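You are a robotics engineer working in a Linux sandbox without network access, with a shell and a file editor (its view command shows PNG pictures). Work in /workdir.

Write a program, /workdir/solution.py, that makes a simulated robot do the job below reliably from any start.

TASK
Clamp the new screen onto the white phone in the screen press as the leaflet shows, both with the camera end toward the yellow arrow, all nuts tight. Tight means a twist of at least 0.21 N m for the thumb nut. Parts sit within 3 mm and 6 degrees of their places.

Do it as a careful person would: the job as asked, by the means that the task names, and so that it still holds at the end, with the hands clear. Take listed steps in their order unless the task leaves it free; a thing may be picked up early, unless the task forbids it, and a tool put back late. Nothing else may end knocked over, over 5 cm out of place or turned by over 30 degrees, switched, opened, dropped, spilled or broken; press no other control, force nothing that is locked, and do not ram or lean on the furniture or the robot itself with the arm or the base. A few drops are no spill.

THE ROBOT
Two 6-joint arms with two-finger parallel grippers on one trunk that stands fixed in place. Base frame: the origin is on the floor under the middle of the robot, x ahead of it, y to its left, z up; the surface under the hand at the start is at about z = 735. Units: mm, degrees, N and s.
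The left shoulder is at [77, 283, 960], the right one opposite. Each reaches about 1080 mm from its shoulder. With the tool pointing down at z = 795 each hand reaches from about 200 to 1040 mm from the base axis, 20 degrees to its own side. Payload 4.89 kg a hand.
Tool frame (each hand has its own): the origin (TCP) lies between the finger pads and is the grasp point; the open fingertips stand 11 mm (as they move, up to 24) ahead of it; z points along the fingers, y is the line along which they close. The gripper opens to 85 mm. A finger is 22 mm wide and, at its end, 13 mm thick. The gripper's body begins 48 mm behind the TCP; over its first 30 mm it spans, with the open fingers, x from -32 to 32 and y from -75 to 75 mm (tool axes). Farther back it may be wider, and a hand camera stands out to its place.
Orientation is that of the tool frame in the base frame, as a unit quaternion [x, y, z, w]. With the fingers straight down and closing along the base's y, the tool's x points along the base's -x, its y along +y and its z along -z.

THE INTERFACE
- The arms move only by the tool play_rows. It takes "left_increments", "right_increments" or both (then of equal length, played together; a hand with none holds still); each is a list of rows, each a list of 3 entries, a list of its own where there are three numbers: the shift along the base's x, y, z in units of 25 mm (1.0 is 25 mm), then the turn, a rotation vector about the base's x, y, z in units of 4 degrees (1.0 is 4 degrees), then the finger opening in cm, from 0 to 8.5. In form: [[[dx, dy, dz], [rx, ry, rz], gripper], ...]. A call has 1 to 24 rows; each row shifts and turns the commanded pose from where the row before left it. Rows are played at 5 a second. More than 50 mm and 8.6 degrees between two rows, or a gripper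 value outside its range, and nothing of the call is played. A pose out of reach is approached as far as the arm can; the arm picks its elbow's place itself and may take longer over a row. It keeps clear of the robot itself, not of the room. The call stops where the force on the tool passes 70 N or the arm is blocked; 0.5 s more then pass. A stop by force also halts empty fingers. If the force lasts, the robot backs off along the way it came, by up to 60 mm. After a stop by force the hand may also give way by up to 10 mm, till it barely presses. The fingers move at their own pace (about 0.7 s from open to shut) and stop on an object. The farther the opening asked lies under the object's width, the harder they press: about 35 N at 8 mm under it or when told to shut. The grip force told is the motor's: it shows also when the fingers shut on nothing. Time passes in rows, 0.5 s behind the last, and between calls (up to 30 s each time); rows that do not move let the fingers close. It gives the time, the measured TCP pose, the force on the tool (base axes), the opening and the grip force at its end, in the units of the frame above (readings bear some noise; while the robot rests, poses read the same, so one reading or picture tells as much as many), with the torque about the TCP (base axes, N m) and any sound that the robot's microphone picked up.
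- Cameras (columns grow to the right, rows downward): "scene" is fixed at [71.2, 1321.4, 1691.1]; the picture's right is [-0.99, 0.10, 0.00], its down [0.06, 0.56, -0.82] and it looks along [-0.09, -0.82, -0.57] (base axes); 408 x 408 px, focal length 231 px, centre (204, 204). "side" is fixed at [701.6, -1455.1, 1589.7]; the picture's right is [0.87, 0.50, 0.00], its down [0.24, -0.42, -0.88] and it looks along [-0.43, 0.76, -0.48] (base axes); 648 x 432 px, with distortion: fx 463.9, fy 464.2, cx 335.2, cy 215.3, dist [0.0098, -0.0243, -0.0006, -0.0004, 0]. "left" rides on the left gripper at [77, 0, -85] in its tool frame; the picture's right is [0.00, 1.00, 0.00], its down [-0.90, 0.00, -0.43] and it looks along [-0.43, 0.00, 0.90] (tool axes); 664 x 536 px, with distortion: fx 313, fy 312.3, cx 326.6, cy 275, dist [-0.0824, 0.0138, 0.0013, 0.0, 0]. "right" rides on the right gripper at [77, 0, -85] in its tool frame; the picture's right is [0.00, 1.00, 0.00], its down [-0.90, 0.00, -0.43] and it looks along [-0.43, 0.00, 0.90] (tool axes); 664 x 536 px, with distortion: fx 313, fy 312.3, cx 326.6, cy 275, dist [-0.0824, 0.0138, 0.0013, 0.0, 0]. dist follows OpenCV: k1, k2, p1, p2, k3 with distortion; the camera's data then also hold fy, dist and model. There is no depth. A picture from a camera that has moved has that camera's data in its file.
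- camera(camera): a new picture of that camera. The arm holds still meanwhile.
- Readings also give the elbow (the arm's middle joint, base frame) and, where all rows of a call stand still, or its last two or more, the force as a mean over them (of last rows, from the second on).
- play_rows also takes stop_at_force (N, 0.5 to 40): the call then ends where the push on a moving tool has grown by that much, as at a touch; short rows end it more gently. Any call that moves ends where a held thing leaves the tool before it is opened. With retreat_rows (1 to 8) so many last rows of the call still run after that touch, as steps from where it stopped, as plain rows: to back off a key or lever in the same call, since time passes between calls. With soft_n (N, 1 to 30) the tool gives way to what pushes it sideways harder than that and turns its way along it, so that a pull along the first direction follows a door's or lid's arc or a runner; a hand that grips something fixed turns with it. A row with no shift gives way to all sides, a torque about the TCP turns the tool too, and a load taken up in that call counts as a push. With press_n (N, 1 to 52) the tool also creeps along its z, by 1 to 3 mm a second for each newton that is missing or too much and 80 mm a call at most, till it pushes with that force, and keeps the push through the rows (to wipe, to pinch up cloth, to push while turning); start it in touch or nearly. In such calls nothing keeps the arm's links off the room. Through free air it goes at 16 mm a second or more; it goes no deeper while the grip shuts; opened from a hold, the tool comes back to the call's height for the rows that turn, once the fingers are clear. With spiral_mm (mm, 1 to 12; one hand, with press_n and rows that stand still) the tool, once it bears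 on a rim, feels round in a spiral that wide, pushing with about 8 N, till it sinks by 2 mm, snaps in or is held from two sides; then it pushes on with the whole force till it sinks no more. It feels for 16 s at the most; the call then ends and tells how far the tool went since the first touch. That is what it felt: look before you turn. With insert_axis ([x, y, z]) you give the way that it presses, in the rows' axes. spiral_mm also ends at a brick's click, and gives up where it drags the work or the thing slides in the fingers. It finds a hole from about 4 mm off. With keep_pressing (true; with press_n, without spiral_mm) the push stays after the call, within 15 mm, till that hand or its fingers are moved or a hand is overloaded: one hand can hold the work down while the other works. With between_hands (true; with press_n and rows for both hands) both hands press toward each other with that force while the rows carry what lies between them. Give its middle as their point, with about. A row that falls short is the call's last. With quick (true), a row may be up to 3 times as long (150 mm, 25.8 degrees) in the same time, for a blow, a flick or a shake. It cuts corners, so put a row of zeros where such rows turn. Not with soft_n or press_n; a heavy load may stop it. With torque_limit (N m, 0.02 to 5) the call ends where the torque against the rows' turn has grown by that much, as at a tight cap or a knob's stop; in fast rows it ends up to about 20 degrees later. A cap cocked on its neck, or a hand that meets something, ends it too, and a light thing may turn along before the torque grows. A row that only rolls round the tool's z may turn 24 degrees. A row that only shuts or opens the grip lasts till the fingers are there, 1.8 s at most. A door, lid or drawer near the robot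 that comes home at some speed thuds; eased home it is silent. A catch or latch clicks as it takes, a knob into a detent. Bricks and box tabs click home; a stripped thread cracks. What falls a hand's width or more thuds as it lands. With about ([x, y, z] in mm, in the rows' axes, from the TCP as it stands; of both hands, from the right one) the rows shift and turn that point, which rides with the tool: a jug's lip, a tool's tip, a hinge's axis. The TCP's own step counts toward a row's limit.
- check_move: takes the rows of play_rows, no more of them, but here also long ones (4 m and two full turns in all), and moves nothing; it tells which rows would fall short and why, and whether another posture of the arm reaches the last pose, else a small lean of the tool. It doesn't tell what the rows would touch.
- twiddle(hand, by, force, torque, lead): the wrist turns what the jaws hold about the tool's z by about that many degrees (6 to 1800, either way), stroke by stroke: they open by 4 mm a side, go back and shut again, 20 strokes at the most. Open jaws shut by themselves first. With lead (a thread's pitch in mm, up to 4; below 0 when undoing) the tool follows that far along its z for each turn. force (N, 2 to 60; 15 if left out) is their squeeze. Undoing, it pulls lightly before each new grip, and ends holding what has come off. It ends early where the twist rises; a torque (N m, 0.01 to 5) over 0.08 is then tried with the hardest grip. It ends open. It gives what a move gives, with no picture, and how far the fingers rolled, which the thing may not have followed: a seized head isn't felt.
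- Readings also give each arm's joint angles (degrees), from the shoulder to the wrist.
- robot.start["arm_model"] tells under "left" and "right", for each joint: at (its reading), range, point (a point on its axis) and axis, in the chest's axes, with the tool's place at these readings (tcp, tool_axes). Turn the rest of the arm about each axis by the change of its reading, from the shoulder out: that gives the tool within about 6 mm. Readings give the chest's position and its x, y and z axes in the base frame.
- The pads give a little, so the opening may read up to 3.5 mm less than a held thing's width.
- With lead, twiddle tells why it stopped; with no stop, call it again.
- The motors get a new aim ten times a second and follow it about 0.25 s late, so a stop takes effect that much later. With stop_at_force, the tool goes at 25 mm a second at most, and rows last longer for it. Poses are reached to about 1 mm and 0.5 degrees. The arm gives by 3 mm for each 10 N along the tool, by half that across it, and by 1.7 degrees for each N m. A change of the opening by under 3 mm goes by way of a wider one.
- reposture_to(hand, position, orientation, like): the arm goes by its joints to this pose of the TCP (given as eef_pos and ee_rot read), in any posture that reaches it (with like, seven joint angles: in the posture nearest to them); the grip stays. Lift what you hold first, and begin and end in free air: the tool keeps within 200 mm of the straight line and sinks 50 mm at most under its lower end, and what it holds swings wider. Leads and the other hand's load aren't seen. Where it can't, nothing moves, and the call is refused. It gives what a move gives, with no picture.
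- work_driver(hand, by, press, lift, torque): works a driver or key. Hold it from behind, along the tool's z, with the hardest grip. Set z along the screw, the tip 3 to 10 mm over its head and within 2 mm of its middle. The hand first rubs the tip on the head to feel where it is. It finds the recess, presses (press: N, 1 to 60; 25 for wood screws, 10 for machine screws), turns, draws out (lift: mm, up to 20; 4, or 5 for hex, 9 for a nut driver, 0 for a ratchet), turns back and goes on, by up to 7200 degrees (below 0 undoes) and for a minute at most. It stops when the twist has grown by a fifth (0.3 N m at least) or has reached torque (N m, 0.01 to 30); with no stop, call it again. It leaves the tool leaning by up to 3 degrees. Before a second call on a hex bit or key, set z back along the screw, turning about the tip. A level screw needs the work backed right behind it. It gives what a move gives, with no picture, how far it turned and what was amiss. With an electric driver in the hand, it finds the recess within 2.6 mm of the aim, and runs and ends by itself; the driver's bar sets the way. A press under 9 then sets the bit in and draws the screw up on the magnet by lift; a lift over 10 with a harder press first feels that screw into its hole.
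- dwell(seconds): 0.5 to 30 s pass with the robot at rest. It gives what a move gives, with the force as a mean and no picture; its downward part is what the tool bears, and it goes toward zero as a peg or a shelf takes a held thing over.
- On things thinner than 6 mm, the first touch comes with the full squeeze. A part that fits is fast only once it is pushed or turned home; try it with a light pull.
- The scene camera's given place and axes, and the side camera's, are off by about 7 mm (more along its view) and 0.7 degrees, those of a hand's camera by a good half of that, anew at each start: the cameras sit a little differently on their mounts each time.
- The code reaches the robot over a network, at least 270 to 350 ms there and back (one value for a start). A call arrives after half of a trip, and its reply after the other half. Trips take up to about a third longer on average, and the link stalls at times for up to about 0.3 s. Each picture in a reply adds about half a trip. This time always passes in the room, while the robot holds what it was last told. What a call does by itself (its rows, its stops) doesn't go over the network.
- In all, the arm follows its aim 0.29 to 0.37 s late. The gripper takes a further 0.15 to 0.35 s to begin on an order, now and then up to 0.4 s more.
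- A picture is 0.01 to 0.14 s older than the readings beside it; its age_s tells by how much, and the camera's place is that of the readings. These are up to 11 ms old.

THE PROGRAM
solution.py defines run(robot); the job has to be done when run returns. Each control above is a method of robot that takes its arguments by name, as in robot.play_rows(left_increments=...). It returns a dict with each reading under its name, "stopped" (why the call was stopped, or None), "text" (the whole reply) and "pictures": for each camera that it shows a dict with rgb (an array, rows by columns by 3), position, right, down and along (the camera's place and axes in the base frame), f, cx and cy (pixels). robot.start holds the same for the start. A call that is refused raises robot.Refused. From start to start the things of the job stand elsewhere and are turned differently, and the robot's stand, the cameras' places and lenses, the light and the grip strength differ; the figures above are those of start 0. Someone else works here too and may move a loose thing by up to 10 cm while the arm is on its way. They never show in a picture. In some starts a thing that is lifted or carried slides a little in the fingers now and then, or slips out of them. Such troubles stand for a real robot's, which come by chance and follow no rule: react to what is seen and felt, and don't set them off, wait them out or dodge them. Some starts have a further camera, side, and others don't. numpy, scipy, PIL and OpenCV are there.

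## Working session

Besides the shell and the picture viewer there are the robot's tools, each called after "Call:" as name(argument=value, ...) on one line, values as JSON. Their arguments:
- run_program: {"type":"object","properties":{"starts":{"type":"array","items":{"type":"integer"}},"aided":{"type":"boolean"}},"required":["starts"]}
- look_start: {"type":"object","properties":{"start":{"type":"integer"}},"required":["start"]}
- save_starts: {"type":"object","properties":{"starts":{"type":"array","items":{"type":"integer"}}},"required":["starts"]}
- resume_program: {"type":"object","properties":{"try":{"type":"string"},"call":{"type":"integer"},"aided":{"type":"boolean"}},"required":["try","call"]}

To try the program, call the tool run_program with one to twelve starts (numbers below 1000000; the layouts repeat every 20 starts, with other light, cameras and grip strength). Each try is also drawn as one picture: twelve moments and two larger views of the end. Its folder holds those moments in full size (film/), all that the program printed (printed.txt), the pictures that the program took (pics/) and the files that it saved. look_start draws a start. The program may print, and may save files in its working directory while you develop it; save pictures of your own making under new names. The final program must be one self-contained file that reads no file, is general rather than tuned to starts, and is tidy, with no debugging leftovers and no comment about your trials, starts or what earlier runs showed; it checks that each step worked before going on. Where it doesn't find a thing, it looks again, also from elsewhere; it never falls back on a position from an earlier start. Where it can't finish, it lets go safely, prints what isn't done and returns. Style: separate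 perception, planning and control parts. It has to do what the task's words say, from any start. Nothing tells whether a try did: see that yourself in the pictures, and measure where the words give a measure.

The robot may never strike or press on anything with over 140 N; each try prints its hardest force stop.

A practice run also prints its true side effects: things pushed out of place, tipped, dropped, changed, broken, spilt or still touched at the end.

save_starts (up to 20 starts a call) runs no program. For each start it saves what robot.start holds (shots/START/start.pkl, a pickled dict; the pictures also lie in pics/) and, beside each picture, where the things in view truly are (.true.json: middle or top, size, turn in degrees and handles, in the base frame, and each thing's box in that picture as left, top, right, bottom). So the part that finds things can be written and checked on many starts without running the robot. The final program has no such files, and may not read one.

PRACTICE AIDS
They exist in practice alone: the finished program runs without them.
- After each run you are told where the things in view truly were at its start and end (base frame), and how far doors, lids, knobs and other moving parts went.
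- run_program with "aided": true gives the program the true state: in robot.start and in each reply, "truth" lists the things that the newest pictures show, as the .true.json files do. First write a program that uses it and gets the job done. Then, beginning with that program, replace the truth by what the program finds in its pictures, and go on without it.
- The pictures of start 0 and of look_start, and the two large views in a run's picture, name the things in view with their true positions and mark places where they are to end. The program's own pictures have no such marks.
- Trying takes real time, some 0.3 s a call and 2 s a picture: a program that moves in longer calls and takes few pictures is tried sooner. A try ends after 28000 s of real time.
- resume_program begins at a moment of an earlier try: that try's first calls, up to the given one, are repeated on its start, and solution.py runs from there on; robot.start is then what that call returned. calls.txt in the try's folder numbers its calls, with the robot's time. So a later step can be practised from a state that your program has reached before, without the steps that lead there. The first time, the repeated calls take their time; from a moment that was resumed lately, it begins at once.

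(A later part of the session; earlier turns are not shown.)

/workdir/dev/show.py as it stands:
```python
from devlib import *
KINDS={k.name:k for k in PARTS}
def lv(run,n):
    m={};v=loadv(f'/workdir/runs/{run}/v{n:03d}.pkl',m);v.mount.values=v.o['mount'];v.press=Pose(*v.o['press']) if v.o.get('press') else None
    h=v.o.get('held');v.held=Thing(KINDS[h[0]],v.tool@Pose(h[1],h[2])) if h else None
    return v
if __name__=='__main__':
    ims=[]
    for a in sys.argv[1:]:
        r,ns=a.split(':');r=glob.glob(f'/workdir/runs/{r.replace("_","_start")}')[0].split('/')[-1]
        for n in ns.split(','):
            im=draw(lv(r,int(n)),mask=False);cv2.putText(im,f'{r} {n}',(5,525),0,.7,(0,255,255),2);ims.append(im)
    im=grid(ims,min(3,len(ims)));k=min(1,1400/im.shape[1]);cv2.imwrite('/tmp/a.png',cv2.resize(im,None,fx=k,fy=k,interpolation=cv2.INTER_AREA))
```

View /tmp/a.png

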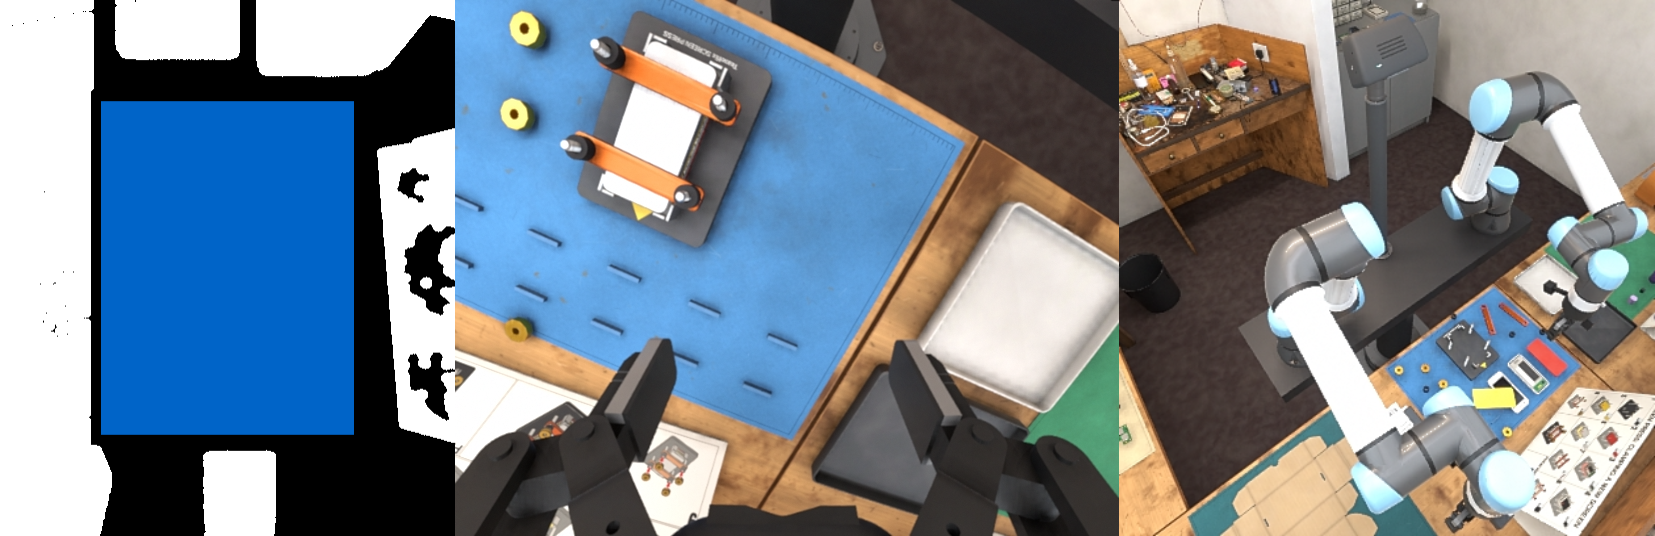

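```bash
cd /workdir/runs; awk '/PRETEND.*pic 84/{f=1} f' 025_start13/log.txt | grep -E "silh|survey|^      |Grasp|Push|SETBACK|== fit" | cut -c1-230 | head -30;  grep -B6 -A2 "SETBACK.*thumb" 025_start16/log.txt | cut -c1-200
```

```text
  silhouette thumb nut (66.2,-122.7,2.3) y120.7 t45.0 down=False q0.47 -> None
  survey right pic91 press (389.6,-41.2,750.7) y-1.5 t0.0 mount [ 1.86 -1.63  3.95  0.14 -0.96  0.18] unexpl 346
      thumb  (315.9,-145.3,750.7) y-3.4 t0.7 q1.00; thumb  (427.1,-152.4,750.7) y1.7 t0.6 q0.95; thumb  (538.3,-103.2,736.7) y12.7 t0.7 q0.75
== fit_nut thumb nut #452 t=864.1
  hover pic92 thumb nut (315.9,-145.3,750.7) y-3.4 t0.7 h33 tilt0 Grasp c0.4
  Grasp thumb nut (315.9,-145.8,750.7) y-3.4 t0.7 q1.00 h33 [ 0.    0.   10.45] tilt0 open38 depth13.5 cost0.4
== fit_nut thumb nut #475 t=1016.6
  hover pic95 thumb nut (427.1,-152.4,750.7) y1.7 t0.6 h-34 tilt0 Grasp c0.4
  Grasp thumb nut (427.2,-152.6,750.7) y1.9 t0.6 q1.00 h-34 [ 0.    0.   10.45] tilt0 open38 depth13.5 cost0.4
== fit_nut thumb nut #506 t=1172.4
  hover pic99 thumb nut (538.3,-103.5,736.7) y13.4 t0.2 h13 tilt30 Grasp c6.0
  hover pic100 thumb nut (445.6,-154.0,750.7) y-1.2 t0.8 h-37 tilt0 Grasp c0.4
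  Grasp thumb nut (445.4,-154.3,750.7) y-1.2 t0.9 q1.00 h-37 [ 0.    0.   10.45] tilt0 open38 depth13.5 cost0.4
== fit_nut thumb nut #531 t=1323.5
  hover pic103 thumb nut (538.4,-103.4,736.7) y11.0 t0.3 h47 tilt30 Grasp c6.0
  Grasp thumb nut (538.6,-103.0,736.7) y1.7 t0.0 q0.75 h38 [10.3   1.18 24.7 ] tilt30 open38 depth12.2 cost6.0
  silhouette thumb nut (86.4,-66.1,-0.0) y-70.4 t88.0 down=False q0.58 -> (474.2,-109.8,750.6) y-71.9 t88.0 down=False q0.60
  survey right pic110 press (389.5,-41.5,750.7) y-1.4 t0.0 mount [ 1.86 -1.63  3.95  0.14 -0.96  0.18] unexpl 0
      thumb  (474.2,-109.8,750.6) y-71.9 t88.0 q0.60
  hover pic111 thumb nut (474.2,-109.8,750.6) y-71.9 t88.0 h-36 tilt0 Push c3.8
  Push thumb nut (474.2,-109.8,750.6) y-71.9 t88.0 q0.60 h-36 [ 22.77 -16.3   -0.  ] tilt0 open0 depth7.0 cost3.8
  survey right pic118 press (389.5,-41.4,750.7) y-1.4 t0.0 mount [ 1.86 -1.63  3.95  0.14 -0.96  0.18] unexpl 0
      thumb  (493.5,-123.2,750.7) y14.2 t0.6 q0.97
  hover pic119 thumb nut (493.5,-123.2,750.7) y14.2 t0.6 h-22 tilt0 Grasp c5.4
  Grasp thumb nut (493.5,-123.1,750.7) y14.3 t0.6 q1.00 h-22 [ 0.    0.   10.45] tilt0 open38 depth13.5 cost5.4
  hover pic122 thumb nut (427.3,3.1,812.7) y-1.6 t0.0 h34 tilt0 Grasp c0.4
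  Grasp thumb nut (427.0,3.8,812.2) y2.0 t0.0 q1.00 h38 [ 0.    0.   10.45] tilt0 open38 depth13.5 cost0.4
  hover pic124 thumb nut (352.5,-86.4,812.7) y-1.5 t0.0 h35 tilt0 Grasp c0.4
  Grasp thumb nut (352.9,-86.5,812.8) y8.3 t0.0 q1.00 h44 [ 0.    0.   10.45] tilt0 open38 depth13.5 cost0.4
  hover pic126 thumb nut (424.5,-88.5,812.7) y-1.6 t0.0 h34 tilt0 Grasp c0.4
  seat pic95 q1.00 (0.3,0.1,0.4) y-4.2 t0.2
== fit_nut thumb nut #484 t=1027.5
  hover pic96 thumb nut (425.6,-115.0,750.6) y10.2 t0.2 h82 tilt0 Grasp c2.8
    glance pic96 n=3
  Grasp thumb nut (425.8,-115.0,750.6) y10.1 t0.2 q1.00 h82 [ 0.    0.   10.45] tilt0 open38 depth13.5 cost2.8
  [  touch4 left 8.0] #494 t=1047.3 (426.2,-114.8,769.0) y-97.9 t0.2 F[0.7 0.8 0.4] w=38.7 g=0.1 stopped in row 3 (right hand): the force on the tool changed 
!! SETBACK #494 pic96 q[0.34, 0.3, 0.28, 0.32] the fingers did not get down beside the thumb nut
  [TAKE STOCK] #494 t=1047.3 (426.2,-114.8,769.0) y-97.9 t0.2 F[0.7 0.8 0.4] w=38.7 g=0.1 stopped in row 3 (right hand): the force on the tool changed 
  survey right pic103 press (369.8,-36.2,750.6) y4.4 t0.0 mount [ 0.92  2.14  5.56 -0.01  0.02  0.02] unexpl 0
```

```bash
cd /workdir/dev; python show.py 025_13:84,85,88 025_16:96,97,98
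```

```text
(no output)
```

View /tmp/a.png

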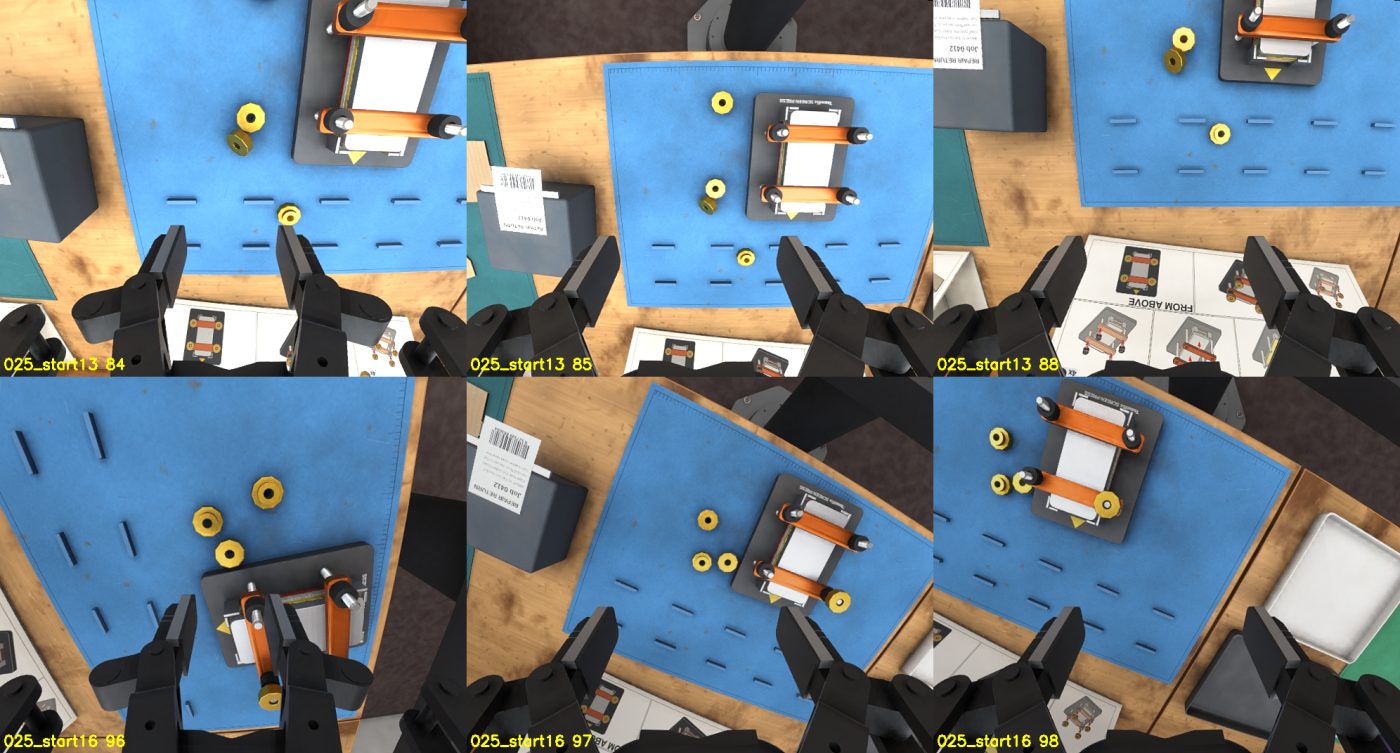

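```bash
cd /workdir/dev; ls; wc -l src/*; cat src/10_geometry.py src/20_things.py
```

```text
a.txt
b.txt
base.py
build.sh
collect.py
collect2.py
cols.pkl
core0.py
dbg.py
devlib.py
diag.py
draft.py
ed.py
exp2.py
exp2b.py
exp3.py
exp4.py
exp5.py
exp6.py
exp_track.py
geo0.py
layouts.png
layouts.py
lost.py
lost2.py
m2.py
m3.py
m_press.py
o.png
rep.sh
resume.py
sheet.py
sheet0.png
sheet1.png
sheet2.png
sheet3.png
show.py
src
src_v10
src_v12
src_v16
src_v17
src_v19
starts.txt
t1.py
t10.py
t11.py
t12.py
t13.py
t14.py
t15.py
t16.py
t17.py
t18.py
t2.py
t20.py
t21.py
t22.py
t23.py
t24.py
t25.py
t26.py
t27.py
t28.py
t29.py
t3.py
t30.py
t31.py
t32.py
t33.py
t34.py
t35.py
t36.py
t37.py
t38.py
t39.py
t4.py
t40.py
t41.py
t42.py
t43.py
t44.py
t45.py
t46.py
t47.py
t48.py
t49.py
t5.py
t50.py
t51.py
t52.py
t53.py
t54.py
t55.py
t56.py
t57.py
t58.py
t59.py
t6.py
t60.py
t61.py
t62.py
t63.py
t64.py
t65.py
t7.py
t8.py
t9.py
v.png
v2.png
x0.npy
   115 src/10_geometry.py
   265 src/20_things.py
   158 src/30_view.py
   322 src/40_find.py
   250 src/45_bench.py
   417 src/50_plan.py
   233 src/60_control.py
   436 src/70_job.py
  2196 total
import functools
import itertools
import re

import cv2
import numpy as np
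from scipy.spatial.transform import Rotation

# =============================================================================
# Geometry (millimetres and degrees throughout)
# =============================================================================

UP = np.array([0.0, 0.0, 1.0])
POINTING_DOWN = np.diag([-1.0, 1.0, -1.0])
HALF_TURN = (0, 0, 0, 0, 0, 180)


def turn(rotation_vector):
    return Rotation.from_rotvec(rotation_vector, degrees=True).as_matrix()


def turn_vector(matrix):
    return Rotation.from_matrix(matrix).as_rotvec(degrees=True)


def wrap(angle, period=360.0):
    return (angle + period / 2) % period - period / 2


def downward(yaw, pitch=0.0):
    """Tool axes with the fingers down and the camera looking toward the heading `yaw`."""
    return turn([0, 0, yaw]) @ turn([0, pitch, 0]) @ POINTING_DOWN


class Pose:
    """A rigid placement: axes R and origin p."""

    def __init__(self, R=None, p=(0, 0, 0)):
        self.R = np.eye(3) if R is None else np.array(R, float)
        self.p = np.array(p, float)

    @classmethod
    def level(cls, x, y, z, yaw=0.0):
        return cls(turn([0, 0, yaw]), (x, y, z))

    def __matmul__(self, other):
        return Pose(self.R @ other.R, self.apply(other.p))

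    def apply(self, points):
        return np.asarray(points, float) @ self.R.T + self.p

    def inverse(self):
        return Pose(self.R.T, -self.R.T @ self.p)

    def shifted(self, shift):
        return Pose(self.R, self.p + shift)

    def at_height(self, z):
        return Pose(self.R, (self.p[0], self.p[1], z))

    def raised(self, height):
        return self.shifted(height * UP)

    def advanced(self, distance):
        """Shifted along its own z."""
        return self.shifted(distance * self.R[:, 2])

    def levelled(self):
        return Pose.level(*self.p, self.yaw)

    def nudged(self, step):
        """Shifted along and turned about its own axes."""
        return self @ Pose(turn(step[3:]), step[:3])

    def gap_to(self, other):
        """Distance and angle to another pose."""
        return np.linalg.norm(other.p - self.p), np.linalg.norm(turn_vector(self.R.T @ other.R))

    @property
    def yaw(self):
        return np.degrees(np.arctan2(self.R[1, 0], self.R[0, 0]))

    @property
    def heading(self):
        """Of a tool that points down: where its camera looks."""
        return wrap(self.yaw + 180)

    @property
    def tilt(self):
        return np.degrees(np.arccos(min(1.0, abs(self.R[2, 2]))))


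def rounded_box(length, width, radius, centre=(0.0, 0.0)):
    """Anticlockwise outline of a rectangle with round corners."""
    corners = []
    for k, (sx, sy) in enumerate([(1, 1), (-1, 1), (-1, -1), (1, -1)]):
        angles = np.radians(90 * k + np.linspace(0, 90, 5 if radius else 1))
        middle = [sx * (length / 2 - radius), sy * (width / 2 - radius)]
        corners.append(middle + radius * np.c_[np.cos(angles), np.sin(angles)])
    return np.vstack(corners) + centre


def circle(radius, centre=(0.0, 0.0), sides=24):
    angles = (np.arange(sides) + 0.5) * 2 * np.pi / sides
    return radius / np.cos(np.pi / sides) * np.c_[np.cos(angles), np.sin(angles)] + centre


def lifted(outline, z):
    return np.c_[outline, np.full(len(outline), float(z))]


def lookup(cells, layer):
    """A raster's values at (column, row) places; beyond the raster those of its border."""
    columns = np.clip(np.rint(cells[..., 0]).astype(int), 0, layer.shape[1] - 1)
    return layer[np.clip(np.rint(cells[..., 1]).astype(int), 0, layer.shape[0] - 1), columns]


# =============================================================================
# What the things and the gripper look like
#
# A thing's frame has its origin in the middle of its top face, z up and x along
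# its length: toward the camera end of phone and screen, toward the press's arrow.
# =============================================================================

ALWAYS, WALL_HIDDEN, WALL_SEEN = 0, -1, 1
BRIGHTER, EITHER, DARKER = 1, 0, -1
HOLE = "hole"


def edge_points(outline, z=0.0, inside=EITHER, when=ALWAYS, spacing=3.0, closed=True):
    """Rows of (point, outward normal, brightness inside, when it shows) along an outline."""
    outline = np.asarray(outline, float)
    ends = np.roll(outline, -1, axis=0) if closed else outline[1:]
    rows = []
    for a, b in zip(outline, ends):
        length = np.linalg.norm(b - a)
        along = (b - a) / length
        count = max(1, int(length / spacing))
        for share in (np.arange(count) + 0.5) / count:
            rows.append([*(a + share * (b - a)), z, along[1], -along[0], 0.0, inside, when])
    return np.array(rows)


def patch(x0, x1, y0, y1):
    return rounded_box(x1 - x0, y1 - y0, 0, ((x0 + x1) / 2, (y0 + y1) / 2))


def within(outline, points):
    """How deep each point lies inside a convex anticlockwise outline; below 0 is outside."""
    sides = np.roll(outline, -1, axis=0) - outline
    inward = sides[:, ::-1] * [-1, 1] / np.linalg.norm(sides, axis=1, keepdims=True)
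    return ((points[..., None, :2] - outline) * inward).sum(-1).min(-1)


def spread_over(half_size, step):
    return np.array(list(itertools.product(*[np.arange(-half, half, step) for half in half_size])))


def colour_patches(paint):
    """Sample points, colour and weight for each painted area; a weight below 0 marks
    where the rim's colour must not show: in the holes and in a ring around the thing."""
    outline, rim = paint[0]
    half = outline.max(0) + 8
    points = spread_over(half, np.sqrt(half.prod()) / 24)
    depths = [within(area, points) for area, _ in paint]
    areas = [np.all([depths[k] > 1.5] + [depth < -1.5 for depth in depths[k + 1:]], axis=0) for k in range(len(paint))]
    holes = [area for area, (_, colour) in zip(areas, paint) if colour == HOLE]
    patches = [(area, colour, 1.0) for area, (_, colour) in zip(areas, paint) if colour not in (None, HOLE)]
    patches += [(np.any(holes, axis=0), rim, -1.0)] if holes else []
    patches += [((depths[0] < -3.5) & (depths[0] > -7), rim, -0.4 if holes else -1.0)]
    shuffle = np.random.default_rng(0).permutation
    return [(shuffle(points[area])[:60], colour, weight) for area, colour, weight in patches]


class Shape:
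    """An upright prism under its top face."""

    def __init__(self, outline, height):
        self.outline, self.height = outline, height
        self.length, self.width = np.ptp(outline, axis=0)

    def body(self, pose, margin=0.0):
        """Corner points of its volume, those of the top face first."""
        outline = self.outline * (1 + 2 * margin / np.array([self.length, self.width]))
        return pose.apply(np.vstack([lifted(outline, 0), lifted(outline, -self.height)]))


class Kind(Shape):
    """Shape and looks of one kind of thing. `paint` lists (outline, colour) of its face, each over the ones
    before. `back` is the kind that it looks like from the other side, unless either side may be up. `steps` are
    the prisms that it is made of, from the face on."""

    def __init__(self, name, height, paint, edges, symmetry, count=1, back=None, steps=None):
        super().__init__(paint[0][0], height)
        self.name, self.count = name, count
        self.paint, self.back, self.steps = paint, back, steps or [self]
        self.patches = colour_patches(paint)
        self.edges = np.vstack(edges)
        self.symmetry = symmetry        # the turn after which it looks the same
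        self.is_round = symmetry < 90

    def skin(self):
        """Places, normals and colours of points spread evenly over the surface, in random order."""
        def colour_at(place, paint):
            return next((colour for area, colour in paint[::-1] if within(area, place) > 0), rim)

        def is_buried(point):
            return any(0 < top - point[2] < step.height and within(step.outline, point) > 0 for step, top in steps)

        random, rim, spots = np.random.default_rng(0), self.paint[0][1], []
        steps = list(zip(self.steps, np.cumsum([0] + [-step.height for step in self.steps])))
        spacing = np.sqrt(self.length * self.width + (self.length + self.width) * self.height) / 20
        for step, top in steps:
            places = spread_over(step.outline.max(0), spacing)
            places += random.uniform(0, spacing, places.shape)
            for place in places[within(step.outline, places) > 0]:
                spots.append(((*place, top), UP, colour_at(place, self.paint)))
                spots.append(((*place, top - step.height), -UP, colour_at(place, (self.back or self).paint)))
            for row in edge_points(step.outline, spacing=spacing ** 2 / step.height):
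                spots.append(((*row[:2], top - random.uniform(0, step.height)), row[3:6], rim))
        spots = [(place, normal, colour) for place, normal, colour in spots if not is_buried(place + 0.1 * normal)]
        random.shuffle(spots)
        return [np.array(column) for column in zip(*spots)]


STUD, STUDS = Shape(circle(4, sides=8), 61.0), [(36, 46), (-36, -46), (36, -46), (-36, 46)]
GUIDE, GUIDES = Shape(rounded_box(14, 15, 0), 23.0), [(x, y) for x in (59.6, -59.6) for y in (26.1, -26.1)]
RIB, RIBS = Shape(rounded_box(4, 34, 0), 7.0), [(x, y) for x in (69.5, 136.5) for y in (-180, -90, 0, 90, 180)]
THREAD_PITCH, THREAD_ENTRY = 1.25, 5.75      # a nut meets the thread that far above its seat
SCREEN_MARKS = np.array([(52, 14.3), (52, 14.3), (52, -4), (52, 0), (52, 4)])

_slab = rounded_box(124, 58, 8)
_board, _battery = patch(38.7, 55.2, -23, 23), patch(-38, 29.4, -5, 20.3)
_glass = patch(-44.7, 44.7, -24.8, 24.8)
_bar = rounded_box(113.4, 19.8, 4)
_bar_holes = [circle(4.5, (x, 0), 32) for x in (46, -46)]
_nut, _ring, _bore = circle(13.15, sides=10) @ turn([0, 0, 18])[:2, :2].T, circle(9.5), circle(4.5, sides=20)
_collar, _base, _mat = circle(9), rounded_box(169.4, 129.4, 8), rounded_box(379, 499, 0)
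_arrow = np.array([[68.85, -11.35], [83.3, 0], [68.85, 11.35]])
_guides = [np.array([[66.6, 19], [66.6, 33.6], [52.5, 33.6]])[::sx * sy] * (sx, sy)
           for sx in (1, -1) for sy in (1, -1)]

BED = Kind("red bed", 5, [(_slab, "red")], [edge_points(_slab)], 180)
PHONE = Kind("phone", 6, [(_slab, "pale"), (_board, "green"), (_battery, "grey")],
             [edge_points(_slab, 0, BRIGHTER), edge_points(_battery, 0, DARKER),
              edge_points(_board, 0, DARKER)], 360,
             back=Kind("phone's back", 6, [(_slab, "pale")], [edge_points(_slab)], 180))
SCREEN = Kind("screen", 2, [(_slab, "pale"), (_glass, "dark")],
              [edge_points(_slab), edge_points(_glass, 0, DARKER)], 360,
              back=Kind("screen's back", 2, [(_slab, "pale")], [edge_points(_slab)], 180))
PAD = Kind("yellow pad", 5, [(_slab, "yellow")], [edge_points(_slab)], 180)
PLATE = Kind("pressure plate", 10, [(_slab, "pale"), (_glass, "pale"), (_battery, "pale")],
             [edge_points(_slab, 0, BRIGHTER)], 180)
BAR = Kind("cross bar", 8, [(_bar, "orange")] + [(hole, HOLE) for hole in _bar_holes],
           [edge_points(_bar)] + [edge_points(hole) for hole in _bar_holes], 180, 2)
BUFFER = Kind("buffer", 12, [(_ring, "rubber"), (_bore, HOLE)],
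              [edge_points(_ring, 0, EITHER, WALL_HIDDEN), edge_points(_ring, 0, BRIGHTER, WALL_SEEN),
               edge_points(_ring, -12, EITHER, WALL_SEEN), edge_points(_bore, 0, DARKER)], 15, 4)
NUT = Kind("thumb nut", 14, [(_nut, "brass"), (_bore, HOLE)],
           [edge_points(_nut, spacing=2), edge_points(_bore, 0, DARKER)], 36, 4,
           back=Kind("thumb nut's back", 14, [(_nut, "brass"), (_bore, HOLE)],
                     [edge_points(_nut, -5, spacing=2), edge_points(_collar, -5, DARKER, WALL_SEEN),
                      edge_points(_collar, 0, BRIGHTER, WALL_SEEN), edge_points(_bore, 0, DARKER)], 36),
           steps=[Shape(_nut, 9), Shape(_collar, 5)])
PRESS = Kind("press", 14, [(_base, "grey"), (rounded_box(136, 72, 8), None), (_arrow, "yellow")],
             [edge_points(_base, 0, EITHER, WALL_HIDDEN, 4), edge_points(_arrow, 0, BRIGHTER)]
             + [edge_points(guide, GUIDE.height, BRIGHTER, closed=False) for guide in _guides]
             + [edge_points(circle(3.07, stud, 14), STUD.height, BRIGHTER, WALL_HIDDEN) for stud in STUDS], 360)
MAT = Kind("mat", 2, [(_mat, None)],
           [edge_points(_mat, spacing=12)]
           + [edge_points(RIB.outline + rib, RIB.height, BRIGHTER) for rib in RIBS], 360)
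LAYERS = [BED, PHONE, SCREEN, PAD, PLATE]
PARTS = LAYERS + [BAR, BUFFER, NUT]
STEEP = 45.0        # tilted farther, a part stands on edge rather than lies


class Thing:
    """One thing of a kind at a pose; `quality` tells how well the pictures bear that out."""

    def __init__(self, kind, pose, quality=1.0):
        self.kind, self.pose, self.quality = kind, pose, quality

    def body(self, margin=0.0):
        return self.kind.body(self.pose, margin)

    def turned_over(self):
        """The thing in the same space, with its face where its back was."""
        return Thing(self.kind, self.pose.nudged([0, 0, -self.kind.height, 180, 0, 0]), self.quality)

    @property
    def middle(self):
        return self.pose.advanced(-self.kind.height / 2).p

    @property
    def is_face_down(self):
        return self.pose.R[2, 2] < 0

    @property
    def is_overturned(self):
        return self.is_face_down or self.pose.tilt > STEEP

    @property
    def upper_side(self):
        return (self.turned_over() if self.is_face_down else self).pose

    def footprint(self, margin=0.0):
        return self.kind.body(self.upper_side, margin)[:len(self.kind.outline), :2]

    def top_at(self, points):
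        """The height of its upper side's plane over the given places."""
        side = self.upper_side
        return side.p[2] - (points[..., :2] - side.p[:2]) @ side.R[:2, 2] / max(side.R[2, 2], 0.01)

    def overlap(self, other, margin=0.0):
        """Area and middle of the part of the table that both of them stand over."""
        area, corners = cv2.intersectConvexConvex(self.footprint(margin).astype(np.float32),
                                                  other.footprint().astype(np.float32))
        return area, corners.reshape(-1, 2).mean(0) if area > 0 else None


def clearest(things):
    return max(things, key=lambda thing: thing.quality, default=None)


def standing_on(pose, shape, places):
    """Things of one shape that stand at places given in a frame: ribs on the mat, studs and guides on the press."""
    return [Thing(shape, pose.nudged([x, y, shape.height, 0, 0, 0])) for x, y in places]


def uprights(press):
    return standing_on(press, STUD, STUDS) + standing_on(press, GUIDE, GUIDES)


FULL_OPENING = 85.0
CAMERA_PLACE = np.array([77.0, 0.0, -85.0])     # in the tool frame
CLEAR_SIGHT = np.array([-0.25, 0.0, 0.968])     # toward the middle of what the fingers leave of the picture


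def tip_reach(opening):
    """How far the fingertips stand ahead of the TCP; they swing on an arc."""
    return 24.5 - 0.96 * (57 - np.sqrt(57 ** 2 - (opening / 2 - 5.1) ** 2))


def hand_sections(opening):
    """The hand as convex blocks in the tool frame, each a list of (half x, y from, y to, z)."""
    y, tip = opening / 2, tip_reach(opening)
    finger = [[(11, y, y + 7, tip), (11, y, y + 7, tip - 39)],
              [(8, y + 6, y + 13, tip - 3), (13, y + 5, y + 18, tip - 39)],
              [(13, y + 2, y + 18, tip - 39), (10, y + 2, y + 38, tip - 53), (20, 4, 30, -60)],
              [(13, y + 22, max(y + 41, 70), tip - 54), (15, 35, 78, -75)]]
    blocks = [[(x, side * a, side * b, z) for x, a, b, z in block] for block in finger for side in (1, -1)]
    return blocks + [[(13, -38, 38, -48), (32, -40, 40, -62), (38, -45, 45, -80)]]


def hand_blocks(opening):
    """Corner points of each block of the hand."""
    return [np.array([(sx * x, y, z) for x, a, b, z in block for sx in (1, -1) for y in (a, b)], float)
            for block in hand_sections(opening)]


def hand_points(opening):
    """Points that fill the hand and its camera, to test them against the surroundings."""
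    def span(a, b, step):
        return np.linspace(a, b, int(abs(b - a) / step) + 2)

    points = list(itertools.product(span(55, 105, 12), span(-25, 25, 12), [-75]))
    for block in hand_sections(opening):
        for lower, upper in zip(np.array(block), np.array(block[1:])):
            for share in np.linspace(0, 1, 4):
                x, a, b, z = lower + share * (upper - lower)
                step = 7 if z < 10 else 3
                points += itertools.product(span(-x, x, step), span(a, b, step), [z])
    return np.array(points)


@functools.lru_cache(maxsize=None)
def swept_by_hand(width, opening):
    """The points of the hand both open and closed on a width, with the fingertips at z = 0."""
    return np.vstack([hand_points(w) - tip_reach(w) * UP for w in (opening, width + 2)])
```

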